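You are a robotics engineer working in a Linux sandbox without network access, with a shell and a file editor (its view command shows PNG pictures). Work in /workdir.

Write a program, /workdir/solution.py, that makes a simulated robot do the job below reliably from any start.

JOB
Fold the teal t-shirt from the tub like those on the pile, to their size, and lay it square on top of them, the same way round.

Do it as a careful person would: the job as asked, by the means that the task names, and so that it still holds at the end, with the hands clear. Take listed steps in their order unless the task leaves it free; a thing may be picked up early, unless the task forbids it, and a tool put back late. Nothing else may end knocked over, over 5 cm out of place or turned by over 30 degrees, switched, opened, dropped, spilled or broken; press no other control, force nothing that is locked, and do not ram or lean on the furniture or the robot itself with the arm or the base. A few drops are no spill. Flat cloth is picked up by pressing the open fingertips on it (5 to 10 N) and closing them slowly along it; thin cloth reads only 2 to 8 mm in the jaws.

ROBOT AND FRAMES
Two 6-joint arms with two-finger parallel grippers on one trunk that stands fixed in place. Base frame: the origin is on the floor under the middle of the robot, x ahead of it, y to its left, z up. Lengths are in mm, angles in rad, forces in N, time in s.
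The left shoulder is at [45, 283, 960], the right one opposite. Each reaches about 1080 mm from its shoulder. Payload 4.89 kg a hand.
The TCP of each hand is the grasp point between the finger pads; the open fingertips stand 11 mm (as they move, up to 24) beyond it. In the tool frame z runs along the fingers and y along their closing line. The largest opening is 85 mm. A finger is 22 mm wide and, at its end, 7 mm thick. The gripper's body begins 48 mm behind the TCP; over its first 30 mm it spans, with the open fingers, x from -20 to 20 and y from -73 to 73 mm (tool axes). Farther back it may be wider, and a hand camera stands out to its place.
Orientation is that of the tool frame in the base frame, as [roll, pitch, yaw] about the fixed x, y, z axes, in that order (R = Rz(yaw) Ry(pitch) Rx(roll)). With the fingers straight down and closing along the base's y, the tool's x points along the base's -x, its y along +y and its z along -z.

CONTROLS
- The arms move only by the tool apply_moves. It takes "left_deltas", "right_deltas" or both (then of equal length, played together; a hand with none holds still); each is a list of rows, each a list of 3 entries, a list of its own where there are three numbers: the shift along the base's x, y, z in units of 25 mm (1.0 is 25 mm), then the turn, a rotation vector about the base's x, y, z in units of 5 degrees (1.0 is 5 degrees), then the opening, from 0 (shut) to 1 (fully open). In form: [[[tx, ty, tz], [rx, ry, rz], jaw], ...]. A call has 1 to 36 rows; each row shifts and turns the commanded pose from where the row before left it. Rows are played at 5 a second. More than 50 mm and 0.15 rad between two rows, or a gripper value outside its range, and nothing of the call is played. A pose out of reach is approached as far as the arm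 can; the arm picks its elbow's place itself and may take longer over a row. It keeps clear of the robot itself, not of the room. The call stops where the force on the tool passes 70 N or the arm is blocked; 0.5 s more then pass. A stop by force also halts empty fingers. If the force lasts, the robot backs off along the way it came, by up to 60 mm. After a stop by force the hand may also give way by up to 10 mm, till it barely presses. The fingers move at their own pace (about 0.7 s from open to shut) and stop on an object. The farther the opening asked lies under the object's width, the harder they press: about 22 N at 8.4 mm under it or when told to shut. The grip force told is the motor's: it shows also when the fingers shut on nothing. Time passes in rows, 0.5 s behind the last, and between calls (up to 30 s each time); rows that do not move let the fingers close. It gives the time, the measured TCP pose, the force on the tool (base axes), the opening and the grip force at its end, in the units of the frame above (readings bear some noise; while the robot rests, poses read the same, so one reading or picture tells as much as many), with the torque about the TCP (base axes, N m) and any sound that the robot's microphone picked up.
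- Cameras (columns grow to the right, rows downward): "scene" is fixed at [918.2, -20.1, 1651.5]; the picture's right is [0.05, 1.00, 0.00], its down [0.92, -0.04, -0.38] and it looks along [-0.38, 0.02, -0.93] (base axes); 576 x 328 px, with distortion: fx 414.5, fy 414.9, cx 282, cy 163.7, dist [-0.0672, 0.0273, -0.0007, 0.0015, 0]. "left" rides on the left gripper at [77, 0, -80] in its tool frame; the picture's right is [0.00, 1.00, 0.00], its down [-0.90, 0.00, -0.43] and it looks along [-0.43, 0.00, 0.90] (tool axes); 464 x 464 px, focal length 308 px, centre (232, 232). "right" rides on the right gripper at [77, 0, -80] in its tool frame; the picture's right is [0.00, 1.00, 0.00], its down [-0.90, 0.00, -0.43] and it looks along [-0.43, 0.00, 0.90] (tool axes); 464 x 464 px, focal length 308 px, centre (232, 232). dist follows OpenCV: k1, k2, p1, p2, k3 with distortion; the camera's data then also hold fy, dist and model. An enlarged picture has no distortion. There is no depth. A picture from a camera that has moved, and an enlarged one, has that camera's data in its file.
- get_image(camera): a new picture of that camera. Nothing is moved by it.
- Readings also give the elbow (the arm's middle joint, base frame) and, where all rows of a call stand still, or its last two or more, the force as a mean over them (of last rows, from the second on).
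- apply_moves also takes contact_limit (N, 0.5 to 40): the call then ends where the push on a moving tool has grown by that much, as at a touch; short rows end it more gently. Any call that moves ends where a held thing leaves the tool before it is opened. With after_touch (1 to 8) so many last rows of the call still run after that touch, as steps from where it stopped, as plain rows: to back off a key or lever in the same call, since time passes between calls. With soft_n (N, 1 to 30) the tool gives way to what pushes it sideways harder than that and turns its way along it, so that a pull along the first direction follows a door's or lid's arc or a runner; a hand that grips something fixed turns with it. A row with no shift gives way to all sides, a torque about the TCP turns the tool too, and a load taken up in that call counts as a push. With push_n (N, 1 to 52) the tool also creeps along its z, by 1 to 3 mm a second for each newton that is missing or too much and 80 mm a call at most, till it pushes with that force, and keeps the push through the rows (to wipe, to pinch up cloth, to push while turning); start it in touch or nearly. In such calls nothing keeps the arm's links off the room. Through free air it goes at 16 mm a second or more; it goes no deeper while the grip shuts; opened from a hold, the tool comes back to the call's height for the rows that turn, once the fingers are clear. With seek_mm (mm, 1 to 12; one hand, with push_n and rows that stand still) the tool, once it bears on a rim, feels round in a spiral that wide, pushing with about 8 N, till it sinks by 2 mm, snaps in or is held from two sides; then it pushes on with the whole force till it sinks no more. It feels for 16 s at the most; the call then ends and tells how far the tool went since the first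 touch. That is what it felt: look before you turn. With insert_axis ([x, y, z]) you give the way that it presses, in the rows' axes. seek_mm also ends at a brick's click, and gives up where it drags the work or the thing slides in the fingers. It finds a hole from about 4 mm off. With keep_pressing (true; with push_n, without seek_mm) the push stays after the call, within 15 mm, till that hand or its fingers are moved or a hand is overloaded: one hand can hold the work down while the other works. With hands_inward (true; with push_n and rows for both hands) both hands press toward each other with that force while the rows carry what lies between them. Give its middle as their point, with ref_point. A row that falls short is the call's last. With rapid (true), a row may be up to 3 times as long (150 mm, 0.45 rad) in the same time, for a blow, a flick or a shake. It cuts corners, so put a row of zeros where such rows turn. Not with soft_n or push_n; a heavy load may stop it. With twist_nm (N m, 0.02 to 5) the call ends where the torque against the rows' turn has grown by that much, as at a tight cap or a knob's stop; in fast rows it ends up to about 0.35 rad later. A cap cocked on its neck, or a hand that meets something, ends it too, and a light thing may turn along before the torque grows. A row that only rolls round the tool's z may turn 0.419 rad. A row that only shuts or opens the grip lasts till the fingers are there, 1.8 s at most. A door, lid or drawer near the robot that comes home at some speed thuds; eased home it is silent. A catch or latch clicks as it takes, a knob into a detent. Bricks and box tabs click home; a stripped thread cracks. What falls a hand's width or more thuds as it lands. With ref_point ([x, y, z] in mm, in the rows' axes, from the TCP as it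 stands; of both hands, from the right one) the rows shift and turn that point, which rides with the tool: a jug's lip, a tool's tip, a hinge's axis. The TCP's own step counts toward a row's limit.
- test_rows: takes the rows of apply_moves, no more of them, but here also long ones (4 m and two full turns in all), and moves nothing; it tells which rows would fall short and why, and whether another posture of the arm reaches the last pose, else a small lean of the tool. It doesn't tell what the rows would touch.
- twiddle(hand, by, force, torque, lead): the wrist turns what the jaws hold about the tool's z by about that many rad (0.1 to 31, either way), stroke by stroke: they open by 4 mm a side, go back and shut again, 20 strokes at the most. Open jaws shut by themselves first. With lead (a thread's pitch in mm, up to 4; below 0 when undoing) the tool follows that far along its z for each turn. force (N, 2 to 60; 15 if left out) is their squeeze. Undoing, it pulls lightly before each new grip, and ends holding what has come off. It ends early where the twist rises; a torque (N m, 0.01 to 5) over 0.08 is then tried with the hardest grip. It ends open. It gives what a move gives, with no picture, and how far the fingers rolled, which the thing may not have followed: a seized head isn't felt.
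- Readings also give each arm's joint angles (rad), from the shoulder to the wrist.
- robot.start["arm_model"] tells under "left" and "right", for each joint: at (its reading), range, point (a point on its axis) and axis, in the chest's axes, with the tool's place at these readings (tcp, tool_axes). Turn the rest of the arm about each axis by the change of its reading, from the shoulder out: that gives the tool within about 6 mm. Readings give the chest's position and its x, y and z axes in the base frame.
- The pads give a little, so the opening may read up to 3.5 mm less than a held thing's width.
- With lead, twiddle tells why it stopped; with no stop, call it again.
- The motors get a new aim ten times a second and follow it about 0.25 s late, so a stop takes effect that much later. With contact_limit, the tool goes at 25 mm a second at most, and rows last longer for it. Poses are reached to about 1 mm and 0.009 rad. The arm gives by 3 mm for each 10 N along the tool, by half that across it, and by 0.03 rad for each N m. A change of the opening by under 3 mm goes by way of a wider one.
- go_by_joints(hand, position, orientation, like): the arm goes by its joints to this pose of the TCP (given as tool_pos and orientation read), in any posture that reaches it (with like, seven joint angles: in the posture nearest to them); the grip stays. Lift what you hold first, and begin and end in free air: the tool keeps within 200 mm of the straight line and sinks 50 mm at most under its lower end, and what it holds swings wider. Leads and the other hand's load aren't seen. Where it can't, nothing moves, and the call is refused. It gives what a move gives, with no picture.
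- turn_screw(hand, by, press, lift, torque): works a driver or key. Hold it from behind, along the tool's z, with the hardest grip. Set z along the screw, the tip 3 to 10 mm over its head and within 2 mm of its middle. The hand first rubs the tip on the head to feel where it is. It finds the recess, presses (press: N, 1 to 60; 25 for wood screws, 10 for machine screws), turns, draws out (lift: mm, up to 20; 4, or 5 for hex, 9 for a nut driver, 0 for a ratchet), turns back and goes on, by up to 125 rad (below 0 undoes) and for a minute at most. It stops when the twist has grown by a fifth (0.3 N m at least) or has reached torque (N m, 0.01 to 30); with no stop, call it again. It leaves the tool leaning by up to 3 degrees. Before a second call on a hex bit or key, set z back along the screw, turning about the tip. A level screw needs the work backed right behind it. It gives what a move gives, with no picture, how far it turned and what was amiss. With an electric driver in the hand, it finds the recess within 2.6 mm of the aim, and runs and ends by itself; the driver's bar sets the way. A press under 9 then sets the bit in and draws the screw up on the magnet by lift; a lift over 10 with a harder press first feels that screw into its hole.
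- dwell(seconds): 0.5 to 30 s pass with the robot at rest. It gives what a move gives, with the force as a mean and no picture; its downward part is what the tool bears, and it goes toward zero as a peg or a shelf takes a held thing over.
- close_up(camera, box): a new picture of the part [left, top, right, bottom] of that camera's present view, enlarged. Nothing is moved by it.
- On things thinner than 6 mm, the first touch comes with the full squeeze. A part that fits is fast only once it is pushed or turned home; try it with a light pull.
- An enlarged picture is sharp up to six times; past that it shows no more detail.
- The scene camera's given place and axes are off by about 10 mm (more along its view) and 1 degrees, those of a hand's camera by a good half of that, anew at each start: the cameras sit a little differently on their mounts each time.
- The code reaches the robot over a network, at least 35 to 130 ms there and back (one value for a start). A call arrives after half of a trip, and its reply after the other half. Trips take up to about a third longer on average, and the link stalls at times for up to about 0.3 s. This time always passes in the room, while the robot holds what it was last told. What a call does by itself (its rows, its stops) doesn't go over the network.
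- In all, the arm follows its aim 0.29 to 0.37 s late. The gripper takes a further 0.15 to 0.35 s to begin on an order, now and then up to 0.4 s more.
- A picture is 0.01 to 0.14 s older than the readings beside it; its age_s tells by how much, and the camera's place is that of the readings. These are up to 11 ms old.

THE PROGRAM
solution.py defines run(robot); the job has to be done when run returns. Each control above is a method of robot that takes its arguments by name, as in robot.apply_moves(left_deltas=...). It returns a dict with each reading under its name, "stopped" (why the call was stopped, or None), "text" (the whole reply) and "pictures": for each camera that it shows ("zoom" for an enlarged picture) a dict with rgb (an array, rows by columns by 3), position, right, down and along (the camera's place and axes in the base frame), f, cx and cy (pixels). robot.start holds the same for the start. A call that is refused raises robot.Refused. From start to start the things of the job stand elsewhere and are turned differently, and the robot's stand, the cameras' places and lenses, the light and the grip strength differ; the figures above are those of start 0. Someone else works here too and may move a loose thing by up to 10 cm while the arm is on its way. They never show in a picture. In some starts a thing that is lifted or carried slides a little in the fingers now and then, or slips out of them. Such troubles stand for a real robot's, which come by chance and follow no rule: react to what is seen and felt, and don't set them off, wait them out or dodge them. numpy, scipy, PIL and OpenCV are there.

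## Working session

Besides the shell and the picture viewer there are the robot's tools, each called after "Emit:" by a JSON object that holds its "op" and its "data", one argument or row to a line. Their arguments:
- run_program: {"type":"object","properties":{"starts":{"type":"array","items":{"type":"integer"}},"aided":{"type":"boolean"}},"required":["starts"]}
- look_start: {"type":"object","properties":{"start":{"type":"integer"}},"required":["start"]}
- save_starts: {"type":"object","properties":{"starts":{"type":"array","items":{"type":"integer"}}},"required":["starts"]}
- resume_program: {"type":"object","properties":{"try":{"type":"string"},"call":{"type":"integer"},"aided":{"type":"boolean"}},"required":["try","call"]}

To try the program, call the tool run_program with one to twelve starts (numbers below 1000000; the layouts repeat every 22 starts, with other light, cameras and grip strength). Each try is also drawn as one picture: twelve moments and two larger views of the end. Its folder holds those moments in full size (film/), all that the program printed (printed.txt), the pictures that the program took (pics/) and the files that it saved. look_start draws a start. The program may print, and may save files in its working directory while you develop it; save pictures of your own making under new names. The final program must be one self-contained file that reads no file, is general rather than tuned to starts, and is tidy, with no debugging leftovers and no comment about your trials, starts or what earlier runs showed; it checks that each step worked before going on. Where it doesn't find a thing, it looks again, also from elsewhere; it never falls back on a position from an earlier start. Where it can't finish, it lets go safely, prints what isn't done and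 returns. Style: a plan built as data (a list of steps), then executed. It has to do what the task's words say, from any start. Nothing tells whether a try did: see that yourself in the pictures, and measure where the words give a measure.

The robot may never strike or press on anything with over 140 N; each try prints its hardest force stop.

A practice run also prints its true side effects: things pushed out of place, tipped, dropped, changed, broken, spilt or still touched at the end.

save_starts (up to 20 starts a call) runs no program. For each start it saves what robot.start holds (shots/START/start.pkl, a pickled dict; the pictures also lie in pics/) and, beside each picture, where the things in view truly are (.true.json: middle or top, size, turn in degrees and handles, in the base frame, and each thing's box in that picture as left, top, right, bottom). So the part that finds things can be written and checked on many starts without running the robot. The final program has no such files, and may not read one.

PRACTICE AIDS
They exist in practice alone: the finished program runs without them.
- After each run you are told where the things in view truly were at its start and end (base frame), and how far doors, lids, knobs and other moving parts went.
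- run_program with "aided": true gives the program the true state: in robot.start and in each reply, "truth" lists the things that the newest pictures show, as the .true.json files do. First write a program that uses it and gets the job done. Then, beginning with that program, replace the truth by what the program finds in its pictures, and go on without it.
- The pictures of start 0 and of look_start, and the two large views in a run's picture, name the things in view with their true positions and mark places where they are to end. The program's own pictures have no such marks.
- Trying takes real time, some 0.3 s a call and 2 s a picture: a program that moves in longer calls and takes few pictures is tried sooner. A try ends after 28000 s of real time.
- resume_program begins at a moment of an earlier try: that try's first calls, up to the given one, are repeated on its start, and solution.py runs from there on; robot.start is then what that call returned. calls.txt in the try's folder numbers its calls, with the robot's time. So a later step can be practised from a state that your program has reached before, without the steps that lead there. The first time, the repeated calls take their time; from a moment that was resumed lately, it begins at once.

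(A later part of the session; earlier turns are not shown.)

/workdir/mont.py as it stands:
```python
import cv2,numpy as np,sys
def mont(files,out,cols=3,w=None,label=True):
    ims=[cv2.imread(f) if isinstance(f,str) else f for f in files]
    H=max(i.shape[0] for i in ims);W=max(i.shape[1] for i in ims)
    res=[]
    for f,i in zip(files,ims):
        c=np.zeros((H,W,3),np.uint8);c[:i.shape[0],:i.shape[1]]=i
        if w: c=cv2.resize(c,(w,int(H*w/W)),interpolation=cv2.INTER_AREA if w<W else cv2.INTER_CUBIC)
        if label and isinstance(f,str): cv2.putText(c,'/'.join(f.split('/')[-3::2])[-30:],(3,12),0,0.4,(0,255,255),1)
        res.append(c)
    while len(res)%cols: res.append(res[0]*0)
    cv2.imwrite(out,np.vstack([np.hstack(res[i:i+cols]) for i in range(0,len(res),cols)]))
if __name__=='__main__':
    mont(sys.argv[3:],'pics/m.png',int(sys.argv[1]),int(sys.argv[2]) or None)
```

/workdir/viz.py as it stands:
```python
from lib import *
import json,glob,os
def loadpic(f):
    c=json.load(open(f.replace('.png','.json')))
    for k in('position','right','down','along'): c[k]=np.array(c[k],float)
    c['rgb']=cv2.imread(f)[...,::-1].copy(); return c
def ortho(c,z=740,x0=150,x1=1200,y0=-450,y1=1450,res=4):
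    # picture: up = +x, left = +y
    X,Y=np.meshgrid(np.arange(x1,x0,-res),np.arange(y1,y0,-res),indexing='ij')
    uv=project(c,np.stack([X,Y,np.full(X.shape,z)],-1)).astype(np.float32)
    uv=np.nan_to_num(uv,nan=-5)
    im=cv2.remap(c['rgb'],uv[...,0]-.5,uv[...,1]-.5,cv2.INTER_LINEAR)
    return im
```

```bash
cd /workdir; cat src/a_arms.py
```

```text
"""Unfold a crumpled t-shirt, fold it like those on the pile and lay it on top of them."""
from contextlib import suppress
from itertools import product

import cv2
import numpy as np
from scipy import ndimage
from scipy.optimize import least_squares
from scipy.spatial.transform import Rotation

LEFT, RIGHT = HANDS = "left", "right"
SIDE = {LEFT: 1, RIGHT: -1}
UP = np.array([0.0, 0.0, 1.0])


class Trouble(Exception):
    """A step did not work."""


class Unseen(Trouble):
    """A picture does not show what was looked for."""


def unit(v):
    v = np.asarray(v, float)
    return v / np.linalg.norm(v)


def heading(degrees):
    return np.stack([np.cos(np.radians(degrees)), np.sin(np.radians(degrees))], axis=-1)


def bearing(v):
    return np.degrees(np.arctan2(np.asarray(v)[..., 1], np.asarray(v)[..., 0]))


def left_of(v):
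    return np.array([-v[1], v[0]])


def nearest_turn(angle, to, period=360.0):
    return to + (angle - to + period / 2) % period - period / 2


def dot(a, b):
    return (a * b).sum(axis=-1)


class Box:
    """A rectangle on the table: its middle, the unit vector along it, its length and its width."""

    def __init__(self, middle, way, length=0.0, width=0.0):
        self.middle, self.way, self.length, self.width = np.array(middle, float), unit(way), length, width

    def point(self, along, across=0.0):
        return self.middle + along * self.way + across * left_of(self.way)

    def local(self, points):
        return (np.asarray(points) - self.middle) @ np.stack([self.way, left_of(self.way)], axis=1)

    def distance(self, points):
        return np.linalg.norm((abs(self.local(points)) - (self.length / 2, self.width / 2)).clip(0), axis=-1)


# ---------------------------------------------------------------- arms
# A pose is [x, y, z, yaw, lean_x, lean_y]: the place of the shut fingertips, which point down,
# are turned by yaw and then lean by so many degrees toward x and y. They close across the yaw's
# heading, and the hand's camera sits behind it.

ARM_FOOT = {LEFT: np.array([60.0, 420.0, 960.0]), RIGHT: np.array([60.0, -420.0, 960.0])}
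UPPER_ARM, FOREARM, WRIST_STEP, ARM_SIDESTEP, TOOL_LENGTH = 425.0, 392.0, 100.0, 134.0, 266.0
SHUT_TIPS = 24.0            # how far the shut fingertips stand beyond the TCP
LINK_BALLS = [(65, 2), (62, 6), (60, 2), (48, 7), (45, 2), (45, 2)]     # radius and number, link by link
HAND_BALLS = np.array([[0, 0, -224, 42], [0, 0, -184, 42], [0, 0, -144, 42],
                       [0, 45, -86, 28], [0, -45, -86, 28], [77, 0, -112, 28]], float)
RADII = np.r_[np.repeat(*zip(*LINK_BALLS)), HAND_BALLS[:, 3]]
BRISK, CARRY, GENTLE = 95.0, 45.0, 25.0     # mm a row
STILL = [[0, 0, 0], [0, 0, 0]]


def pose(xy, z, yaw, lean=(0.0, 0.0)):
    return np.array([xy[0], xy[1], z, yaw, lean[0], lean[1]], float)


def raised(p, by):
    return p + np.array([0, 0, by, 0, 0, 0])


def tool_turn(p):
    lean = Rotation.from_rotvec(p[..., [5, 4, 3]] * (1, -1, 0), degrees=True)
    return lean * Rotation.from_rotvec(p[..., 3:4] * UP, degrees=True) * Rotation.from_euler("y", np.pi)


def outward(hand, xy):
    return unit(np.asarray(xy[:2]) - ARM_FOOT[hand][:2])


def wrist_yaw(hand, xy, yaw, period=360.0):
    """Of the equal yaws, the one nearest the middle of the wrist's range."""
    return nearest_turn(yaw, bearing(outward(hand, xy)) + 12 * SIDE[hand], period)


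class Posture:
    """How an arm stands for each of many poses: its stretch, its wrist's twist and balls that fill it."""

    def __init__(self, hand, poses):
        poses = np.atleast_2d(poses)
        axes = tool_turn(poses).as_matrix()
        fingers, foot = axes[..., 2], ARM_FOOT[hand]
        self.wrist = poses[:, :3] - TOOL_LENGTH * fingers
        reach = self.wrist - foot
        radius = np.hypot(reach[:, 0], reach[:, 1]).clip(ARM_SIDESTEP)
        swing = bearing(reach) + SIDE[hand] * np.degrees(np.arcsin(ARM_SIDESTEP / radius))
        ahead = np.c_[heading(swing), 0 * swing]
        inward = SIDE[hand] * np.cross(ahead, UP)
        pitch = np.arctan2(dot(fingers, ahead), -fingers[:, 2])[:, None]
        step = np.cos(pitch) * ahead + np.sin(pitch) * UP
        out, up = dot(reach - WRIST_STEP * step, ahead).clip(1), (reach - WRIST_STEP * step)[:, 2]
        span = np.hypot(out, up)
        self.stretch = span / (UPPER_ARM + FOREARM)
        twist = np.degrees(np.arctan2(-dot(axes[..., 1], step), -dot(axes[..., 0], step)))
        self.twist = nearest_turn(twist, poses[:, 3] - swing)
        rise = (np.arctan2(up, out) + np.arccos(
            ((span ** 2 + UPPER_ARM ** 2 - FOREARM ** 2) / (2 * span * UPPER_ARM)).clip(-1, 1)))[:, None]
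        shoulder = foot + ARM_SIDESTEP * inward
        elbow = shoulder + UPPER_ARM * (np.cos(rise) * ahead + np.sin(rise) * UP)
        knuckle = self.wrist - WRIST_STEP * step
        joints = [foot, shoulder, elbow, elbow - ARM_SIDESTEP * inward, knuckle - ARM_SIDESTEP * inward, knuckle, self.wrist]
        balls = [a + (b - a) * (k + 1) / n for a, b, (_, n) in zip(joints, joints[1:], LINK_BALLS) for k in range(n)]
        self.balls = np.stack(balls + [poses[:, :3] + axes @ ball[:3] for ball in HAND_BALLS], axis=1)


def in_reach(hand, p):
    return 0.22 < Posture(hand, p).stretch[0] < 0.965


def eased(n):
    """Speeds for n rows that start softly and end more softly still."""
    return np.minimum(np.arange(1, n + 1) / 2, np.arange(n, 0, -1) ** 1.5 / 5).clip(0, 1)


class Arms:
    """Moves the hands along paths of poses, clear of each other and of the room."""

    def __init__(self, robot):
        self.robot = robot
        self.now = robot.start
        self.jaw = {h: min(1.0, self.now[h + "_width"] / 85.0) for h in HANDS}
        self.floor, self.wall, self.blocks = 0.0, 1e4, {}

    def at(self, hand):
        turn = Rotation.from_euler("xyz", self.now[hand + "_orientation"])
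        fingers = turn.apply(UP)
        tips = self.now[hand + "_tool_pos"] + SHUT_TIPS * fingers
        lean = fingers[:2] / max(1e-9, np.hypot(*fingers[:2])) * np.degrees(np.arccos(min(1, -fingers[2])))
        p = pose(tips, tips[2], 0, lean)
        p[3] = -(tool_turn(p).inv() * turn).as_rotvec(degrees=True)[2]
        twist = Posture(hand, p).twist[0]
        p[3] += nearest_turn(twist, 0) - twist
        return p

    def width(self, hand):
        return self.now[hand + "_width"]

    def strain(self, pairs):
        """How badly each pair of poses breaks the arms' limits or comes too near to anything."""
        flat = pairs.reshape(-1, 2, 6)
        left, right = postures = [Posture(hand, flat[:, k]) for k, hand in enumerate(HANDS)]
        a, b = left.balls.astype(np.float32), right.balls.astype(np.float32)
        apart = np.sqrt((dot(a, a)[:, :, None] + dot(b, b)[:, None] - 2 * a @ b.transpose(0, 2, 1)).clip(0))
        faults = [(50 - (apart - (RADII[:, None] + RADII).astype(np.float32)).min(axis=(1, 2))) / 5]
        for k, arm in enumerate(postures):
            balls, radii = arm.balls[:, -10:], RADII[-10:]
            free = np.minimum(balls[..., 2] - self.floor, self.wall - 25 - balls[..., 0])
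            for box, top in self.blocks.values():
                free = np.minimum(free, np.hypot(box.distance(balls[..., :2]), (balls[..., 2] - top).clip(0)) - 5)
            faults += [(arm.stretch - 0.96) / 0.005, (0.25 - arm.stretch) / 0.01, (180 - arm.wrist[:, 0]) / 8,
                       (abs(arm.twist) - 162) / 2, (np.hypot(*flat[:, k, 4:].T) - 60) / 2, (14 - (free - radii).min(axis=1)) / 2]
        return (np.clip(faults, 0, None) ** 2).sum(axis=0).reshape(pairs.shape[:-2])

    def settle(self, wishes, moving, pinching=False):
        """Turns and leans the moving hands as little as frees them of strain. wishes holds options
        of stations of pose pairs; gives the best option. A pinch keeps both fingertips level."""
        chance = np.random.default_rng(0)
        best, moving = wishes.copy(), np.array([h in moving for h in HANDS])
        for spread in np.geomspace(24, 1.5, 16):
            nudges = chance.normal(size=(40, 1, 1, 2, 3)) * moving[:, None] * (chance.random((40, 1, 1, 2, 1)) < 0.7)
            nudges[0] = 0
            trials = best + np.concatenate([0 * nudges, spread * nudges], axis=-1)
            if pinching:
                first = trials[:, :, 0]
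                level = heading(first[..., 3])
                first[..., moving, 4:] = (level * dot(first[..., 4:], level)[..., None])[..., moving, :]
            change = trials - wishes
            others = np.pad(best - wishes, [(0, 0), (1, 1), (0, 0), (0, 0)], "edge")
            strain = self.strain(trials)
            cost = strain + (change ** 2 + (change - others[:, :-2]) ** 2 + (change - others[:, 2:]) ** 2).sum(axis=(-1, -2)) / 400
            pick = cost.argmin(axis=0)[None]
            best = np.take_along_axis(trials, pick[..., None, None], axis=0)[0]
        option = cost.min(axis=0).sum(axis=1).argmin()
        return best[option], np.take_along_axis(strain, pick, axis=0)[0, option].max()

    def paired(self, paths):
        """The hands' paths side by side; a hand whose path has ended, or that has none, waits."""
        count = max(len(path) for path in paths.values())
        return np.stack([(list(paths.get(h, [])) + [paths.get(h, [self.at(h)])[-1]] * count)[:count] for h in HANDS], axis=1)

    def plan(self, routes):
        """The handiest of several routes that begin with a pinch, with either side of each hand ahead."""
        options = []
        for route in routes:
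            for halves in product((-90, 90), repeat=len(route)):
                turned = {}
                for (hand, path), half in zip(route.items(), halves):
                    path = np.array(path)
                    yaw = (path[:, 3].min() + path[:, 3].max()) / 2
                    path[:, 3] += wrist_yaw(hand, path[:, :2].mean(axis=0), yaw - half, 180) + half - yaw
                    turned[hand] = path
                options.append(self.paired(turned))
        best, strain = self.settle(np.array(options), routes[0], pinching=True)
        if strain > 30:
            raise Trouble("the hands cannot get at the cloth")
        return {h: list(best[:, HANDS.index(h)]) for h in routes[0]}

    def play(self, rows, per_call=36, **options):
        for first in range(0, len(next(iter(rows.values()))), per_call):
            part = {h: r[first:first + per_call] for h, r in rows.items()}
            self.now = self.robot.apply_moves(**{h + "_deltas": r for h, r in part.items()}, **options)
            self.jaw.update({h: r[-1][2] for h, r in part.items()})
            if self.now["stopped"]:
                break
        return self.now["stopped"]

    def move(self, paths, pace=CARRY, jaw=None, release=None, exact=False, **options):
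        """Takes each hand through its poses, all in step, easing in and out. jaw sets openings on
        the way. release opens hands that far before they start, and keeps it for the first leg."""
        release = release or {}
        jaw = {**self.jaw, **release, **(jaw or {})}
        corners = self.paired({h: [self.at(h), *path] for h, path in paths.items()})
        per_row = np.array([pace] * 3 + [7.5 * max(1.0, pace / CARRY)] * 3)

        def durations(way):
            return np.linalg.norm((np.diff(way, axis=0) / per_row).reshape(-1, 4, 3), axis=2).max(axis=1) + 1e-3

        pieces = (durations(corners) * pace // 120).astype(int) + 1
        way = np.concatenate([corners[:1]] + [np.linspace(a, b, n + 1)[1:] for a, b, n in zip(corners, corners[1:], pieces)])
        if not exact and self.strain(way[1:]).max() > 1:
            way[1:] = self.settle(way[None, 1:], paths)[0]
        marks = np.r_[0, np.cumsum(durations(way))]
        n = int(marks[-1]) + 2
        while eased(n).sum() < marks[-1]:
            n += 1
        times = np.r_[0, np.cumsum(eased(n))] / eased(n).sum() * marks[-1]
        rows = {}
        for hand in paths:
            steps = np.stack([np.interp(times, marks, column) for column in way[:, HANDS.index(hand)].T], axis=1)
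            turns = tool_turn(steps)
            shifts = np.diff(steps[:, :3] - SHUT_TIPS * turns.apply(UP), axis=0) / 25
            rolls = (turns[1:] * turns[:-1].inv()).as_rotvec(degrees=True) / 5
            early = float(release.get(hand, jaw[hand]))
            openings = np.where((times[:-1] < marks[pieces[0]]) & (len(pieces) > 1), early, float(jaw[hand]))
            rows[hand] = [STILL + [early]] * bool(release) + [
                list(row) for row in zip(shifts.tolist(), rolls.tolist(), openings.tolist())]
        if pace > CARRY:
            options["rapid"] = True
        return self.play(rows, int(170 // pace) if "contact_limit" in options else 36, **options)

    def set_jaws(self, jaw):
        return self.play({h: [STILL + [float(j)]] * 2 for h, j in jaw.items()})

    def rest(self):
        self.now = self.robot.dwell(seconds=0.5)
```

```bash
cd /workdir; cat src/b_sight.py src/c_table.py; cat summ.py pk.py zs.py sheet.py
```

```text
# ---------------------------------------------------------------- pictures

CAMERA_IN_TOOL = np.array([77.0, 0.0, -80.0 - SHUT_TIPS])
CLEAR_RAY = np.array([-0.2, 0.0, 0.98])     # the middle of what the fingers leave free, in tool axes


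def look_pose(hand, xy, z, height, yaw):
    """A pose from which the hand's camera, so high over z, has xy in the clear part of its view."""
    for lean in range(-8, 50, 2):
        p = pose(xy, z, wrist_yaw(hand, xy, yaw), heading(yaw) * min(lean, 0) + outward(hand, xy) * max(lean, 0))
        turn = tool_turn(p)
        ray = turn.apply(CLEAR_RAY)
        p[:3] += ray * height / ray[2] - turn.apply(CAMERA_IN_TOOL)
        if in_reach(hand, p):
            break
    return p


class View:
    """A hand camera's picture. mount is the camera's small turn (degrees) and shift on its bracket."""

    def __init__(self, picture, mount):
        self.rgb = np.ascontiguousarray(picture["rgb"])
        self.f, self.middle = picture["f"], np.array([picture["cx"], picture["cy"]]) - 0.5
        self.told_axes = np.stack([picture["right"], picture["down"], picture["along"]], axis=1)
        self.told_place = np.array(picture["position"], float)
        self.mount = mount
        rows, columns = np.indices(self.rgb.shape[:2]) / len(self.rgb)
        self.clear = ((rows < 0.58) | (abs(columns - 0.5) < 0.22)) & (rows < 0.95)
        self.features = None

    def placed(self, mount):
        return (self.told_place + self.told_axes @ mount[3:],
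                self.told_axes @ Rotation.from_rotvec(mount[:3], degrees=True).as_matrix())

    def pixels(self, points):
        place, axes = self.placed(self.mount)
        local = (points - place) @ axes
        return (self.f * local[..., :2] / np.maximum(local[..., 2:], 1e-3) + self.middle).clip(-1e4, 1e4)

    def find_features(self):
        if self.features is None:
            sift = cv2.SIFT_create(1500, contrastThreshold=0.008)
            spots, looks = sift.detectAndCompute(cv2.cvtColor(self.rgb, cv2.COLOR_RGB2GRAY), self.clear.astype(np.uint8))
            pixels = np.array([s.pt for s in spots]).reshape(-1, 2) - 0.25
            self.features = np.c_[(pixels - self.middle) / self.f, np.ones(len(pixels))], looks
        return self.features


def calibrate(views, mount):
    """Fits one camera's mount so that the views' rays meet, and gives the points where they do."""
    pairs = []
    for i, one in enumerate(views):
        for j, other in enumerate(views[:i]):
            (rays_a, looks_a), (rays_b, looks_b) = one.find_features(), other.find_features()
            if len(rays_a) > 1 and len(rays_b) > 1 and (one.mount is mount or other.mount is mount):
                pairs += [(i, j, *rays_a[best.queryIdx], *rays_b[best.trainIdx])
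                          for best, second in cv2.BFMatcher().knnMatch(looks_a, looks_b, k=2)
                          if best.distance < 0.8 * second.distance]
    if len(pairs) < 60:
        raise Trouble("the pictures show too little in common")

    def meet(trial, pairs):
        places, axes = map(np.array, zip(*[v.placed(trial if v.mount is mount else v.mount) for v in views]))
        i, j = pairs[:, :2].astype(int).T
        a, b = np.einsum("nij,nj->ni", axes[i], pairs[:, 2:5]), np.einsum("nij,nj->ni", axes[j], pairs[:, 5:])
        normal, base = np.cross(a, b), places[j] - places[i]
        size = (normal ** 2).sum(axis=1) + 1e-12
        along = (np.cross(base, b) * normal).sum(axis=1) / size
        return (base * normal).sum(axis=1) / np.sqrt(size), places[i] + a * along[:, None]

    pairs = np.array(pairs)
    miss, points = meet(np.zeros(6), pairs)
    pairs = pairs[(abs(miss) < 25) & (points[:, 2] > 400) & (points[:, 2] < 1000)]
    likely = np.array([0.6, 0.6, 0.6, 5, 5, 5])
    mount[:] = least_squares(lambda m: np.r_[meet(m, pairs)[0], m / likely], np.zeros(6), loss="cauchy", f_scale=1.5).x
    miss, points = meet(mount, pairs)
    return points[abs(miss) < 1.5]


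def tint(rgb):
    """Red and blue against green, as logarithms: the same in light and shade."""
    level = np.log(np.asarray(rgb, np.float32) + 3)
    return level[..., [0, 2]] - level[..., [1]]


class Chart:
    """A level plane seen from straight above, in cells of so many mm."""

    def __init__(self, low, high, z, cell):
        self.low, self.cell, self.z = np.array(low, float), cell, z
        self.xy = self.low + cell * np.stack(np.indices(np.ceil((np.array(high) - self.low) / cell).astype(int)), axis=-1)

    def draw(self, view):
        """The view's colours on the plane, and which cells it sees."""
        pixels = view.pixels(np.dstack([self.xy, np.full(self.xy.shape[:2], self.z)])).astype(np.float32)
        rgb = cv2.remap(cv2.GaussianBlur(view.rgb, (0, 0), 0.6), pixels, None, cv2.INTER_LINEAR)
        return rgb, cv2.remap(view.clear.astype(np.uint8), pixels, None, cv2.INTER_NEAREST) > 0

    def outline(self, mask):
        rings = cv2.findContours(mask.astype(np.uint8), cv2.RETR_EXTERNAL, cv2.CHAIN_APPROX_NONE)[0]
        return self.low + self.cell * max(rings, key=len)[:, 0, ::-1]

    def area(self, mask):
        return mask.sum() * self.cell ** 2

    def value(self, grid, points):
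        cells = (np.asarray(points, float) - self.low) / self.cell
        return ndimage.map_coordinates(grid.astype(np.float32), np.moveaxis(np.atleast_2d(cells), -1, 0), order=1)


def disc(radius):
    return cv2.getStructuringElement(cv2.MORPH_ELLIPSE, (2 * radius + 1, 2 * radius + 1))


def opened(mask, radius):
    return cv2.morphologyEx(mask.astype(np.uint8), cv2.MORPH_OPEN, disc(radius)) > 0


def closed(mask, radius):
    return cv2.morphologyEx(mask.astype(np.uint8), cv2.MORPH_CLOSE, disc(radius)) > 0


def largest(mask):
    labels, count = ndimage.label(mask)
    if not count:
        return mask
    return ndimage.binary_fill_holes(labels == 1 + np.argmax(np.bincount(labels.ravel())[1:]))


def hull_of(mask):
    hull = np.zeros(mask.shape, np.uint8)
    if mask.any():
        cv2.fillConvexPoly(hull, cv2.convexHull(np.argwhere(mask)[:, ::-1].astype(np.int32)), 1)
    return hull > 0


TUB_HEIGHT = 70.0


def is_teal(rgb):
    red, blue = np.moveaxis(tint(rgb), -1, 0)
    return (red < -0.3) & (blue > -0.35) & (blue < 0.2)


def is_red(rgb):
    red, blue = np.moveaxis(tint(rgb), -1, 0)
    return (red > 0.6) & (blue > -0.45)


def warmth(rgb):
    return -np.diff(tint(rgb), axis=-1)[..., 0]


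def box_round(outline, way):
    """The rectangle that fits an outline's four sides, with its length about along way."""
    turn = nearest_turn(cv2.minAreaRect(outline.astype(np.float32))[2], bearing(way), 90)
    box = Box(outline.mean(axis=0), heading(turn))
    for _ in range(3):
        local = box.local(outline)
        low, high = np.percentile(local, [3, 97], axis=0)
        local -= (low + high) / 2
        half, places, slopes, weights = (high - low) / 2, np.zeros((2, 2)), [], []
        for axis in (0, 1):
            for k, sign in enumerate((-1, 1)):
                side = local[(sign * local[:, axis] > half[axis] / 2) & (abs(local[:, 1 - axis]) < 0.8 * half[1 - axis])]
                if len(side) < 5:
                    raise Unseen("an outline has no four sides")
                run, rise = side[:, 1 - axis], side[:, axis]
                fit = np.polyfit(run, rise, 1)
                places[axis, k] = np.median(rise)
                slopes.append(fit[0] * (1 if axis else -1))
                weights.append(np.ptp(run) ** 3 / (np.var(rise - np.polyval(fit, run)) + 4))
        turn += np.degrees(np.arctan(np.average(slopes, weights=weights)))
        box = Box(box.point(*((low + high) / 2 + places.mean(axis=1))), heading(turn), *(places[:, 1] - places[:, 0]))
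    return box


class Table:
    """The table as the first views show it: its height and edges, and about where things are on it."""

    def __init__(self, views, points):
        heights = np.arange(400.0, 1000.0)
        self.z = heights[np.exp(-((points[:, 2:] - heights) / 4) ** 2).sum(axis=0).argmax()]
        self.chart = chart = Chart((100, -600), (1300, 1600), self.z, 5)
        drawn = [chart.draw(v) for v in views]
        seen = np.sum([sees for _, sees in drawn], axis=0)
        colours = np.concatenate([rgb[sees] for rgb, sees in drawn])
        warm = warmth(colours[~is_red(colours)])
        self.wood = np.median(warm[warm > (np.percentile(warm, 10) + np.percentile(warm, 90)) / 2])

        def share(test):
            return np.sum([test(rgb) & sees for rgb, sees in drawn], axis=0) / np.maximum(seen, 1)

        self.bare = share(self.is_wood) > 0.49
        top = largest(opened(self.bare | (share(is_red) > 0.5), 4))
        if chart.area(top) < 3e5:
            raise Unseen("the table was not found")
        x, y = np.where(top[..., None], chart.xy, np.nan).transpose(2, 0, 1)
        columns, rows = top.sum(axis=0) > 40, top.sum(axis=1) > 40
        self.low = np.array([np.median(np.nanmin(x[:, columns], axis=0)), np.percentile(np.nanmin(y[rows], axis=1), 30)])
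        self.high = np.array([np.percentile(np.nanmax(x[:, columns], axis=0), 70), np.median(np.nanmax(y[rows], axis=1))])
        on = self.holds(chart.xy, 5)
        teal, red = on & (share(is_teal) > 0.5), on & (share(is_red) > 0.5)
        pale = on & (share(self.is_pale) > 0.5)
        blobs = {"shirt": largest(opened(teal, 1)), "pile": largest(opened(red, 1)), "tub": largest(opened(pale, 9))}
        for name, blob in blobs.items():
            if chart.area(blob) < 8000:
                raise Unseen(f"the {name} was not found")
        self.places = {name: chart.xy[blob].mean(axis=0) for name, blob in blobs.items()}
        movable = cv2.dilate((blobs["shirt"] | blobs["tub"]).astype(np.uint8), disc(14)) > 0
        self.taken = opened(on & (seen > 0) & ~self.bare & ~movable, 2)

    def is_wood(self, rgb):
        return (warmth(rgb) > self.wood - 0.26) & ~is_red(rgb)

    def is_pale(self, rgb):
        return (warmth(rgb) <= self.wood - 0.26) & (warmth(rgb) > self.wood - 0.72) & ~is_teal(rgb)

    def holds(self, xy, margin=0.0):
        return ((xy > self.low + margin) & (xy < self.high - margin)).all(axis=-1)


def find_tub(table, view, near, way):
    """The tub's rim, from a view above it, with its length as nearly along way as may be."""
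    chart = Chart(near - 320, near + 320, table.z + TUB_HEIGHT, 2)
    rgb, sees = chart.draw(view)
    eye = view.placed(view.mount)[0]
    behind = eye[:2] + (chart.xy - eye[:2]) * (eye[2] - table.z) / (eye[2] - chart.z)
    rim = largest(opened(table.is_pale(rgb) & sees & table.holds(behind, 10), 10))
    if chart.area(rim) < 20000:
        raise Unseen("the tub was not found")
    tub = box_round(chart.outline(rim), way)
    if tub.width > tub.length:
        tub = Box(tub.middle, heading(nearest_turn(bearing(tub.way) + 90, bearing(way), 180)), tub.width, tub.length)
    return tub


def teal_near(view, xy, z, reach):
    rgb, sees = Chart(xy - reach, xy + reach, z, 5).draw(view)
    return (is_teal(rgb) & sees).sum() > 3


def find_pile(view, near, z):
    """The pile's top at its height: a box that runs toward the collar."""
    chart = Chart(near - 300, near + 300, z, 1.5)
    rgb, sees = chart.draw(view)
    top = hull_of(largest(closed(opened(closed(is_red(rgb), 3) & sees, 1), 16)))
    printed = chart.xy[ndimage.binary_erosion(top, iterations=6) & (tint(rgb)[..., 0] < 0.4)]
    if chart.area(top) < 20000 or len(printed) < 50:
        raise Unseen("the pile was not found")
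    return box_round(chart.outline(top), chart.xy[top].mean(axis=0) - printed.mean(axis=0))
"""short table of a batch"""
import sys,re,numpy as np
run=sys.argv[1]
for k in sys.argv[2:]:
    L=open(f'runs/{run}_start{k}/log.txt').read().split('\n'); print('==',k,*[l[8:] for l in L if l.startswith('VARIANT')])
    tops=[i for i,l in enumerate(L) if l.startswith('TOP ')]; seen=set()
    for i,l in enumerate(L):
        if l.startswith('BODY') and not L[i+1].startswith('PROFILE'): print('  ',l[5:])
        if l.startswith('PROFILE 1') or l.startswith('PACKET') or l.startswith('STRIP') or 'Traceback' in l: print('  ',l[:170])
        if l.startswith('PRINT') and l[:40] not in seen: seen.add(l[:40]); print('  ',l[:150],'x',sum(m==l for m in L))
        if l.startswith('GATE') and 'REFUSE' in l: print('  ',l)
        if i in tops[:1]+tops[-1:]:
            red=re.search(r"'red', \[([-\d.]+), ([-\d.]+), [\d.]+\], ([-\d.]+)",L[i-1]); te=re.search(r"TRUE \[([-\d.]+), ([-\d.]+)",l); off=''
            if red and te:
                rx,ry,yaw=map(float,red.groups()); a=np.radians(yaw+90); d=np.array([float(te.group(1))-rx,float(te.group(2))-ry])
                off=f"true off {d@[np.cos(a),np.sin(a)]:.0f},{d@[-np.sin(a),np.cos(a)]:.0f} turn {float(re.search(r'way ([-.0-9]+)',l).group(1))-yaw-90:.1f}"
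            print('  ',l.split('TRUE')[0],off)
"""flat, packet and top side by side"""
import sys,glob,re,cv2,numpy as np
from sheet import top; from mont import mont
run=sys.argv[1]; ims=[]
for k in sys.argv[2:]:
    d=f'runs/{run}_start{k}'; F=[f for f in sorted(glob.glob(d+'/pics/*.png')) if '000_' not in f and 'zoom' not in f and 'scene' not in f]; n=-1; got={}
    for l in open(d+'/log.txt'):
        if re.match(r'#\d+ pic ',l): n+=1
        if l.startswith('STAGE smooth'): got['pre']=n
        if l.startswith('STAGE fold the far'): got['flat']=n
        if l.startswith('STAGE fold the shirt in'): got['strip']=n
        if l.startswith('STAGE bring'): got['packet']=n
        if l.startswith('TOP '): got.setdefault('top',n); got['end']=n
    for key,(res,half,z) in dict(pre=(2.2,330,744),flat=(2.2,330,744),strip=(2.2,330,744),packet=(1.2,180,754),end=(1.2,180,793)).items():
        ims.append(cv2.resize(top(F[got[key]],res,half,z=z),(300,300)) if key in got else np.zeros((300,300,3),np.uint8))
mont(ims,'pics/m.png',5)
"""zoom pictures side by side: python3 zs.py RUN idx,idx,... starts"""
import sys,glob,cv2,numpy as np
from mont import mont
run=sys.argv[1]; idx=[int(i) for i in sys.argv[2].split(',')]; ims=[]; S=int(__import__('os').environ.get('S',320))
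for k in sys.argv[3:]:
    F=sorted(glob.glob(f'runs/{run}_start{k}/pics/*zoom*.png'))
    for i in idx:
        if -len(F)<=i<len(F):
            im=cv2.resize(cv2.imread(F[i]),(S,S),interpolation=cv2.INTER_AREA); cv2.putText(im,f'{k}/{F[i].split("/")[-1][:3]}',(3,14),0,.5,(0,255,255),1)
        else: im=np.zeros((S,S,3),np.uint8)
        ims.append(im)
mont(ims,'pics/m.png',int(__import__('os').environ.get('C',len(idx))))
"""rows of top-down charts: python3 sheet.py RUN first count starts..."""
import sys,glob,pickle,numpy as np,cv2
from viz import loadpic,ortho
from mont import mont
def top(f,res=2.6,half=390,mid=None,z=744):
    c=loadpic(f)
    if mid is None:
        import lib; mid=lib.backproj(c,np.array([232,153.]),z)
    im=ortho(c,z,mid[0]-half,mid[0]+half-.01,mid[1]-half,mid[1]+half-.01,res)[...,::-1].copy()
    cv2.putText(im,f.split('_start')[1].replace('/pics','')[:-4],(3,12),0,.45,(0,255,255),1); return im
if __name__=='__main__':
    run,a,n=sys.argv[1],int(sys.argv[2]),int(sys.argv[3]); ims=[]
    for k in sys.argv[4:]:
        F=[f for f in sorted(glob.glob(f'runs/{run}_start{k}/pics/*.png')) if '000_' not in f and 'scene' not in f and 'zoom' not in f][a:][:n]
        r=[top(f) for f in F]; ims+=r+[np.zeros((300,300,3),np.uint8)]*(n-len(r))
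    mont(ims,'pics/m.png',n)
```

```bash
cd /workdir; cp -r src src_027; python3 summ.py 027 3 7 19 5 9 21 | cut -c1-190; python3 sheet.py 027 14 7 3 7 19; ls runs/027_start3/pics | head -60
```

```text
== 3
   fill 1.00 [354,109] way -3.0 363x347 A 131 blunt [5, 5] stray [1, 2] slv [101, 96] print 0 sh [354, 350]
   fill 1.00 [603,-129] way 96.0 429x347 A 158 blunt [5, 10] stray [1, 2] slv [91, 96] print 0 sh [411, 414]
   fill 1.00 [600,-146] way 96.0 418x337 A 146 blunt [15, 20] stray [1, 1] slv [98, 76] print 0 sh [400, 374]
   PRINT Could not lay the shirt flat: the right hand lost the cloth x 1
== 7
   fill 0.77 [626,251] way 69.0 507x308 A 93 blunt [59, 26] stray [4, 107] slv [-1, -133] print 1317 sh [403, 161]
   fill 1.01 [466,544] way -15.0 428x342 A 145 blunt [7, 4] stray [1, 1] slv [74, 52] print 0 sh [384, 421]
   fill 1.00 [692,233] way 93.0 382x346 A 136 blunt [8, 6] stray [1, 1] slv [90, 50] print 0 sh [382, 366]
   fill 0.98 [691,217] way 90.0 372x316 A 126 blunt [27, 3] stray [4, 2] slv [116, 54] print 0 sh [372, 366]
   fill 0.99 [675,206] way 87.0 450x328 A 151 blunt [9, 20] stray [3, 2] slv [99, 50] print 885 sh [423, 425]
   fill 0.99 [704,221] way 90.0 420x337 A 146 blunt [17, 10] stray [45, 1] slv [113, 26] print 7 sh [398, 406]
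   fill 1.00 [664,220] way 81.0 440x327 A 155 blunt [5, 4] stray [9, 2] slv [149, 27] print 0 sh [418, 420]
   fill 0.98 [681,200] way 87.0 446x314 A 148 blunt [26, 5] stray [41, 2] slv [133, 32] print 776 sh [413, 421]
   fill 0.88 [724,233] way 99.0 413x333 A 135 blunt [67, 14] stray [34, 2] slv [96, 69] print 2 sh [380, 394]
   PRINT Could not lay the shirt flat: the shirt will not lie flat x 1
== 19
   fill 1.00 [348,27] way -6.0 370x346 A 137 blunt [5, 5] stray [1, 2] slv [108, 75] print 0 sh [363, 368]
   fill 1.01 [598,-217] way 96.0 456x342 A 155 blunt [7, 4] stray [2, 1] slv [94, 64] print 0 sh [439, 390]
   fill 0.99 [594,-233] way 93.0 431x336 A 146 blunt [8, 21] stray [1, 2] slv [102, 63] print 0 sh [413, 379]
   fill 0.99 [570,-246] way 84.0 454x330 A 153 blunt [11, 10] stray [3, 1] slv [83, 44] print 1163 sh [412, 440]
   fill 1.00 [598,-240] way 87.0 457x318 A 144 blunt [2, 16] stray [2, 2] slv [90, 25] print 0 sh [431, 407]
   fill 1.00 [625,-201] way 90.0 464x316 A 144 blunt [4, 18] stray [2, 3] slv [92, 22] print 0 sh [446, 412]
   fill 1.00 [603,-241] way 90.0 448x330 A 149 blunt [9, 20] stray [1, 2] slv [92, 4] print 0 sh [422, 422]
   fill 0.96 [618,-213] way 96.0 420x318 A 139 blunt [25, 3] stray [38, 3] slv [100, 60] print 539 sh [393, 395]
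   fill 0.92 [646,-220] way 102.0 411x323 A 137 blunt [51, 20] stray [31, 1] slv [104, 80] print 0 sh [388, 382]
   fill 0.85 [652,192] way -111.0 407x354 A 136 blunt [16, 91] stray [21, 12] slv [61, 49] print 368 sh [401, 314]
   PRINT Could not lay the shirt flat: the shirt will not lie flat x 1
== 5
   fill 0.92 [522,211] way 30.0 385x357 A 87 blunt [8, 41] stray [1, 40] slv [77, -91] print 218 sh [314, 189]
   fill 1.00 [583,167] way 93.0 389x344 A 134 blunt [8, 5] stray [3, 1] slv [75, 58] print 1483 sh [387, 368]
   fill 1.00 [591,106] way 87.0 444x336 A 151 blunt [17, 12] stray [2, 2] slv [96, 36] print 0 sh [433, 407]
   fill 1.00 [617,136] way 93.0 469x332 A 160 blunt [18, 7] stray [2, 2] slv [90, 66] print 0 sh [450, 439]
   PROFILE 1 15:-77/48 60:-81/59 120:-96/67 180:-97/75 240:-98/81 300:-100/88 360:-118/87 410:-104/82
   PACKET [618,222] way 94.1 215x189 out 24 extent [243. 202.] -100:-94/86 -70:-95/94 -35:-93/96 0:-98/95 35:-104/95 70:-92/92 100:-58/66
   GATE the folded shirt has not the pile' [ 0.51  0.56  0.4  -0.05  1.  ] REFUSE
   PRINT Could not fold the shirt in half: the folded shirt has not the pile's size and shape x 1
== 9
   fill 0.79 [605,166] way 69.0 506x365 A 120 blunt [31, 24] stray [60, 2] slv [2, -110] print 1590 sh [406, 281]
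   fill 1.00 [449,357] way -3.0 365x341 A 133 blunt [4, 12] stray [1, 3] slv [108, 72] print 0 sh [361, 362]
   fill 0.99 [692,122] way 93.0 471x341 A 165 blunt [7, 24] stray [1, 2] slv [90, 66] print 0 sh [445, 445]
   PROFILE 1 15:-72/46 60:-75/57 120:-83/63 180:-93/68 240:-100/72 300:-110/68 360:-119/61 410:-126/80
   PACKET [672,213] way 84.5 220x178 out 27 extent [236. 208.] -100:-89/86 -70:-89/87 -35:-89/88 0:-90/89 35:-91/109 70:-89/107 100:-87/72
   GATE the folded shirt has not the pile' [0.26 0.91 0.26 0.15 1.12] REFUSE
   PRINT Could not fold the shirt in half: the folded shirt has not the pile's size and shape x 1
== 21
   fill 0.80 [476,220] way 0.0 344x368 A 121 blunt [8, 96] stray [25, 16] slv [118, 60] print 1442 sh [324, 298]
   fill 1.00 [445,254] way -3.0 368x349 A 137 blunt [2, 19] stray [1, 2] slv [106, 84] print 0 sh [364, 365]
   fill 0.98 [680,12] way 90.0 468x344 A 168 blunt [38, 16] stray [4, 2] slv [108, 48] print 0 sh [450, 446]
   PROFILE 1 15:-73/39 60:-77/58 120:-88/72 180:-94/78 240:-98/83 300:-101/83 360:-107/83 410:-112/78
   PACKET [676,211] way 90.5 229x191 out 9 extent [241. 199.] -100:-96/90 -70:-98/92 -35:-99/96 0:-95/97 35:-95/97 70:-96/99 100:-94/92
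   TOP [483,451] way -23.7 225x204 out 24 extent [248. 231.] local [-0. -6.] print 1366 [-32. -15.]  true off -4,-6 turn -7.7
   GATE the folded shirt has not the pile' [ 0.04 -0.08  0.52  0.8   1.01] REFUSE
   PRINT Could not lay the shirt on the pile: the folded shirt has not the pile's size and shape x 1
000_left.json
000_left.png
000_right.json
000_right.png
000_scene.json
000_scene.png
003_left.json
003_left.png
006_left.json
006_left.png
008_left.json
008_left.png
010_left.json
010_left.png
013_left.json
013_left.png
015_left.json
015_left.png
018_left.json
018_left.png
020_right.json
020_right.png
023_right.json
023_right.png
029_left.json
029_left.png
038_left.json
038_left.png
041_left.json
041_left.png
052_left.json
052_left.png
063_right.json
063_right.png
074_left.json
074_left.png
087_left.json
087_left.png
098_left.json
098_left.png
```

View /workdir/pics/m.png

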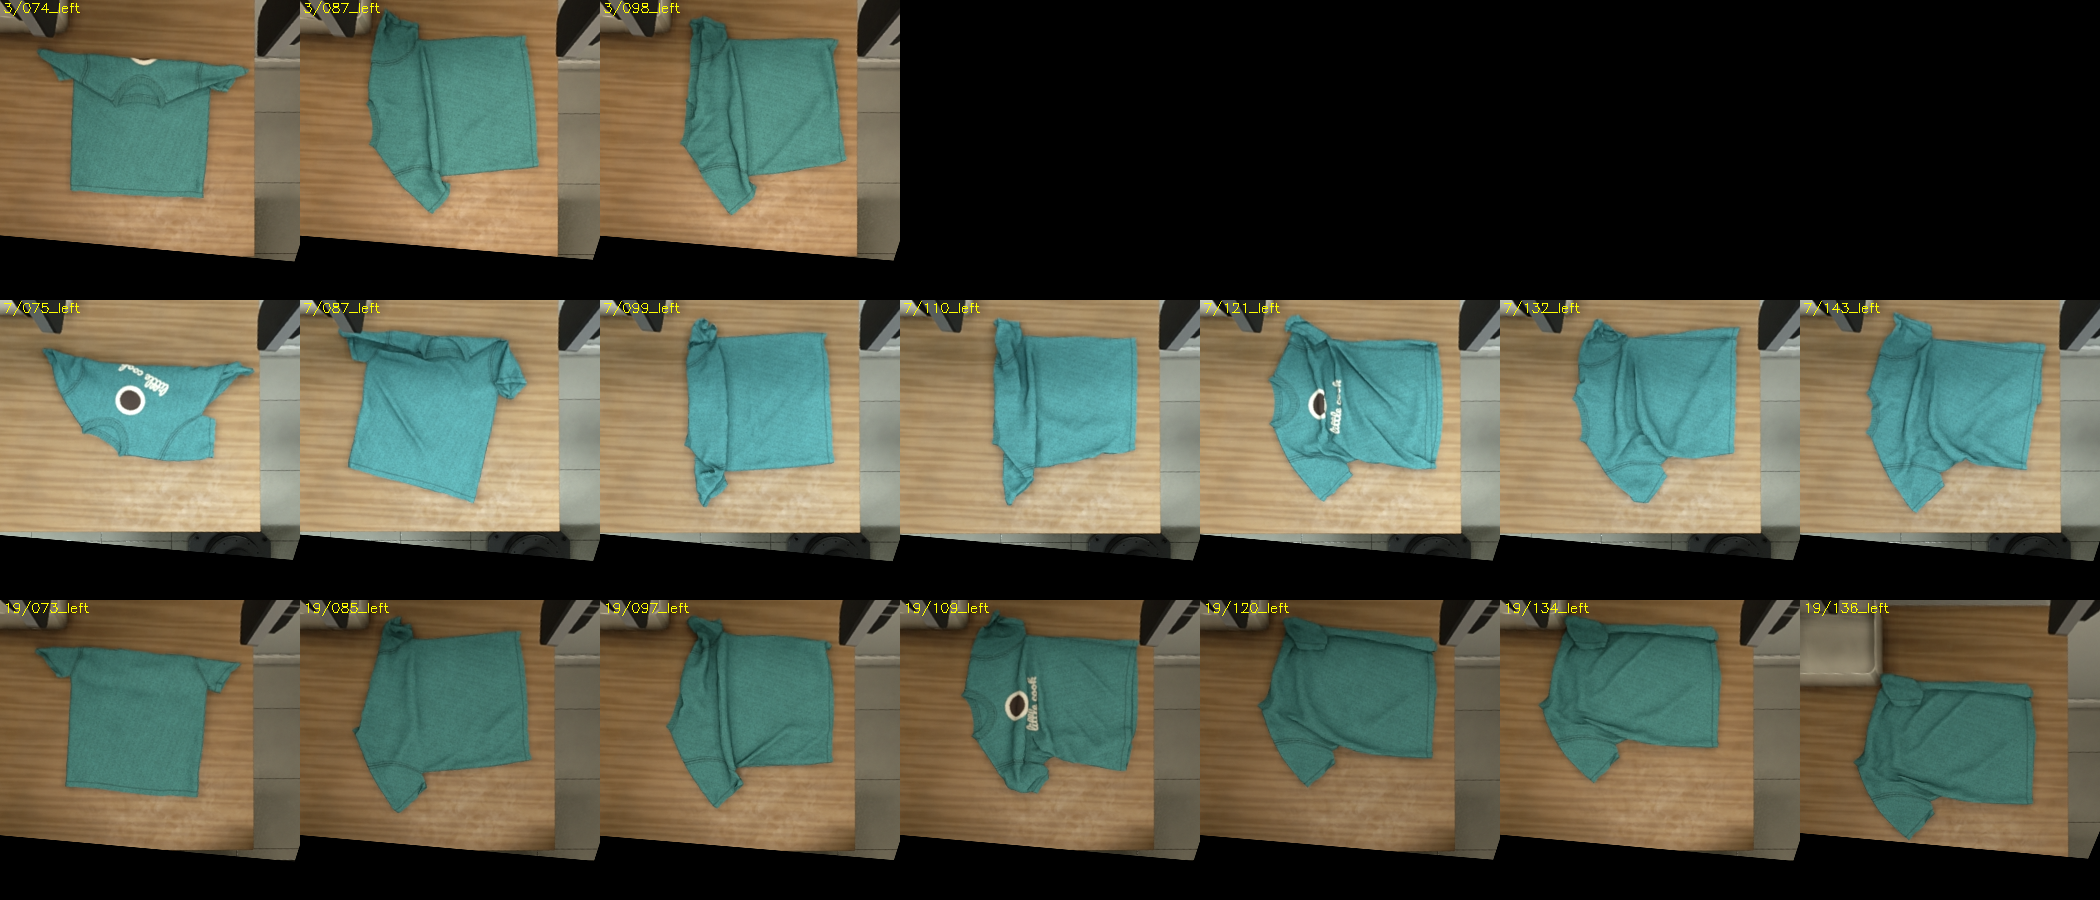

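```bash
cd /workdir; python3 summ.py 027 0 11 12 14 16 20 | cut -c1-200; for k in 0 3 5 7 9 11 12 14 16 19 20 21; do echo -n "$k: "; grep '^#.* t=' runs/027_start$k/log.txt | tail -1 | cut -d' ' -f1-3 | tr '\n' ' '; grep '^STAGE.* t ' runs/027_start$k/log.txt | awk '{printf "%s%s:%d ", substr($2,1,5), substr($4,1,3), $NF}'; echo; done
```

```text
== 0
   fill 0.99 [362,195] way -3.0 362x348 A 132 blunt [9, 16] stray [2, 3] slv [109, 77] print 6 sh [358, 354]
   fill 1.00 [584,-34] way 93.0 452x339 A 160 blunt [7, 25] stray [2, 1] slv [99, 82] print 0 sh [427, 425]
   fill 1.01 [591,-22] way 96.0 485x337 A 170 blunt [5, 7] stray [1, 2] slv [93, 92] print 0 sh [460, 454]
   PROFILE 1 15:-94/59 60:-84/71 120:-77/78 180:-84/82 240:-92/85 300:-99/85 360:-107/86 410:-108/89
   PACKET [556,208] way 98.5 227x188 out 20 extent [249. 203.] -100:-87/94 -70:-90/94 -35:-94/94 0:-95/94 35:-101/96 70:-103/98 100:-91/99
   TOP [435,474] way -15.5 238x196 out 10 extent [249. 213.] local [0. 0.] print 1109 [-18.   4.]  true off -7,-4 turn -0.5
   TOP [470,831] way 6.1 240x196 out 8 extent [251. 212.] local [ 0. -0.] print 1076 [-16.   2.]  true off -6,-1 turn -0.9
   PRINT The shirt lies folded on the pile. x 1
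== 11
   fill 1.01 [339,284] way -6.0 369x355 A 138 blunt [8, 11] stray [1, 2] slv [100, 90] print 0 sh [360, 363]
   fill 1.00 [594,4] way 93.0 460x348 A 167 blunt [14, 9] stray [1, 3] slv [98, 64] print 13 sh [442, 438]
   fill 1.01 [599,8] way 96.0 489x344 A 177 blunt [6, 5] stray [1, 1] slv [83, 106] print 3 sh [463, 461]
   PROFILE 1 15:-82/44 60:-77/58 120:-75/74 180:-85/80 240:-91/82 300:-96/82 360:-106/78 410:-119/81
   PACKET [573,213] way 91.9 221x182 out 15 extent [239. 199.] -100:-92/88 -70:-91/87 -35:-90/90 0:-89/91 35:-97/96 70:-102/96 100:-87/95
   TOP [428,477] way -13.5 233x188 out 12 extent [248. 210.] local [1. 3.] print 1289 [-33.   4.]  true off -14,-3 turn 0.5
   TOP [438,864] way 24.9 238x189 out 11 extent [250. 209.] local [1. 4.] print 1185 [-31.   0.]  true off -11,-0 turn -0.1
   PRINT The shirt lies folded on the pile. x 1
== 12
   fill 1.00 [376,466] way -3.0 371x350 A 134 blunt [9, 5] stray [1, 1] slv [97, 98] print 4 sh [360, 352]
   fill 1.00 [618,198] way 93.0 456x337 A 159 blunt [7, 20] stray [1, 1] slv [96, 63] print 0 sh [423, 431]
   fill 1.01 [620,204] way 93.0 483x339 A 170 blunt [8, 2] stray [1, 1] slv [95, 59] print 0 sh [462, 454]
   PROFILE 1 15:-72/75 60:-70/77 120:-78/77 180:-91/76 240:-102/71 300:-117/64 360:-132/57 410:-142/49
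   PACKET [585,309] way 87.4 222x186 out 13 extent [239. 200.] -100:-92/85 -70:-92/88 -35:-93/92 0:-95/95 35:-92/97 70:-102/96 100:-85/87
   TOP [428,568] way -17.1 225x185 out 13 extent [240. 202.] local [-1.  2.] print 1327 [-35.  -7.]  true off -8,-3 turn -2.1
   TOP [494,1141] way -10.7 225x189 out 13 extent [240. 207.] local [-0.  8.] print 1402 [-33.  -1.]  true off -8,4 turn -1.7
   PRINT The shirt lies folded on the pile. x 1
== 14
   fill 0.75 [587,401] way -42.0 346x332 A 60 blunt [21, 36] stray [4, 69] slv [-169, 89] print 237 sh [106, 245]
   fill 0.97 [630,515] way -102.0 410x332 A 135 blunt [38, 6] stray [27, 1] slv [49, 70] print 935 sh [367, 408]
   fill 1.00 [383,216] way 3.0 358x346 A 125 blunt [11, 8] stray [1, 2] slv [86, 75] print 0 sh [353, 326]
   fill 0.98 [624,19] way 99.0 449x343 A 159 blunt [6, 43] stray [1, 5] slv [82, 91] print 0 sh [423, 428]
   fill 0.99 [609,28] way 96.0 484x335 A 170 blunt [8, 17] stray [1, 4] slv [89, 87] print 0 sh [459, 457]
   PROFILE 1 15:-89/53 60:-96/69 120:-99/82 180:-91/86 240:-97/86 300:-97/86 360:-103/82 410:-106/84
   PACKET [596,220] way 94.0 227x185 out 14 extent [244. 192.] -100:-96/91 -70:-94/91 -35:-90/94 0:-87/94 35:-93/92 70:-96/93 100:-88/93
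   TOP [434,497] way -18.2 238x192 out 8 extent [249. 208.] local [-0.  2.] print 1272 [-24.  -9.]  true off -5,1 turn 1.8
   TOP [497,852] way 21.3 241x192 out 8 extent [250. 208.] local [1. 3.] print 1269 [-23. -10.]  true off -4,4 turn 1.3
   PRINT The shirt lies folded on the pile. x 1
== 16
   fill 0.99 [410,250] way -3.0 353x345 A 128 blunt [11, 17] stray [0, 4] slv [111, 70] print 7 sh [351, 346]
   fill 0.98 [640,23] way 93.0 454x349 A 161 blunt [26, 22] stray [1, 4] slv [92, 62] print 0 sh [432, 430]
   fill 1.00 [637,40] way 93.0 477x341 A 170 blunt [24, 6] stray [1, 2] slv [90, 96] print 0 sh [457, 451]
   PROFILE 1 15:-79/66 60:-82/70 120:-97/72 180:-103/76 240:-105/77 300:-106/75 360:-108/73 410:-108/71
   PACKET [626,213] way 96.6 229x184 out 8 extent [242. 193.] -100:-98/89 -70:-97/90 -35:-96/92 0:-91/92 35:-90/94 70:-96/94 100:-85/91
   TOP [437,469] way -13.8 237x201 out 23 extent [250. 227.] local [0. 0.] print 1608 [-33. -10.]  true off -8,1 turn 0.2
   TOP [452,851] way 12.8 239x201 out 17 extent [250. 220.] local [0. 1.] print 1547 [-31.  -9.]  true off -7,4 turn -0.2
   PRINT The shirt lies folded on the pile. x 1
== 20
   fill 0.85 [547,-31] way 33.0 362x344 A 73 blunt [9, 35] stray [64, 9] slv [65, -136] print 1 sh [292, 138]
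   fill 0.99 [563,-71] way 87.0 377x339 A 123 blunt [8, 25] stray [3, 1] slv [75, 47] print 916 sh [358, 354]
   fill 1.00 [607,-147] way 93.0 390x315 A 133 blunt [6, 20] stray [9, 2] slv [117, 65] print 0 sh [377, 369]
   fill 1.00 [612,-152] way 96.0 440x318 A 152 blunt [6, 13] stray [6, 1] slv [117, 77] print 0 sh [423, 407]
   fill 1.01 [615,-115] way 96.0 469x326 A 163 blunt [4, 9] stray [5, 2] slv [114, 80] print 0 sh [455, 431]
   PROFILE 1 15:-72/60 60:-72/65 120:-83/67 180:-93/71 240:-99/84 300:-104/85 360:-110/86 410:-113/82
   PACKET [577,169] way 97.6 223x189 out 13 extent [238. 199.] -100:-94/98 -70:-92/93 -35:-95/97 0:-97/97 35:-98/94 70:-94/94 100:-69/71
   TOP [427,435] way -10.4 220x192 out 12 extent [241. 201.] local [-5.  4.] print 1513 [-42.   2.]  true off -15,1 turn 3.6
   TOP [433,750] way 18.6 223x193 out 10 extent [241. 202.] local [-6.  7.] print 1429 [-40.   1.]  true off -15,3 turn 3.6
   PRINT The shirt lies folded on the pile. x 1
0: #138 t=321.2 real=4039 lookthe:0 feeltab:24 slidetub:32 makefor:50 shakeshi:50 layshi:123 foldfar:175 foldnea:200 foldshi:222 bringpil:243 layshi:261 slidepil:284 haveshi:300 putpil:300 puttub:300 takehan:319 
3: #88 t=220.4 real=3261 lookthe:0 feeltab:24 slidetub:31 makefor:49 shakeshi:49 layshi:122 makefor:220 shakeshi:220 
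5: #113 t=294.7 real=4201 lookthe:0 feeltab:25 slidetub:34 makefor:51 shakeshi:51 layshi:125 foldfar:215 foldnea:239 foldshi:265 makefor:294 shakeshi:294 
7: #132 t=382.7 real=4859 lookthe:0 feeltab:26 slidetub:33 makefor:53 shakeshi:53 layshi:125 makefor:382 shakeshi:382 
9: #101 t=250.8 real=3718 lookthe:0 feeltab:24 slidetub:31 makefor:48 shakeshi:48 layshi:121 foldfar:181 foldnea:202 foldshi:221 makefor:250 shakeshi:250 
11: #138 t=321.2 real=4020 lookthe:0 feeltab:25 slidetub:33 makefor:51 shakeshi:51 layshi:118 foldfar:169 foldnea:194 foldshi:216 bringpil:238 layshi:258 slidepil:283 haveshi:300 putpil:300 puttub:300 takehan:319 
12: #138 t=339.0 real=4148 lookthe:0 feeltab:26 slidetub:34 makefor:52 shakeshi:52 layshi:131 foldfar:180 foldnea:205 foldshi:228 bringpil:252 layshi:272 slidepil:296 haveshi:315 putpil:315 puttub:315 takehan:336 
14: #158 t=378.9 real=4703 lookthe:0 feeltab:25 slidetub:32 makefor:51 shakeshi:51 layshi:125 foldfar:232 foldnea:252 foldshi:273 bringpil:298 layshi:316 slidepil:341 haveshi:358 putpil:358 puttub:358 takehan:376 
16: #138 t=320.2 real=4241 lookthe:0 feeltab:24 slidetub:31 makefor:48 shakeshi:48 layshi:127 foldfar:176 foldnea:200 foldshi:217 bringpil:238 layshi:256 slidepil:283 haveshi:299 putpil:299 puttub:299 takehan:318 
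19: #145 t=397.3 real=4973 lookthe:0 feeltab:24 slidetub:31 makefor:50 shakeshi:50 layshi:119 makefor:397 shakeshi:397 
20: #158 t=364.8 real=4601 lookthe:0 feeltab:23 slidetub:30 makefor:48 shakeshi:48 layshi:124 foldfar:224 foldnea:246 foldshi:267 bringpil:287 layshi:303 slidepil:326 haveshi:342 putpil:342 puttub:342 takehan:362 
21: #134 t=316.7 real=4210 lookthe:0 feeltab:23 slidetub:30 makefor:48 shakeshi:48 layshi:117 foldfar:172 foldnea:191 foldshi:213 bringpil:234 layshi:253 makefor:281 shakeshi:316 
```

```bash
cd /workdir; python3 pk.py 027 0 11 12 14 16 20
```

```text
(no output)
```

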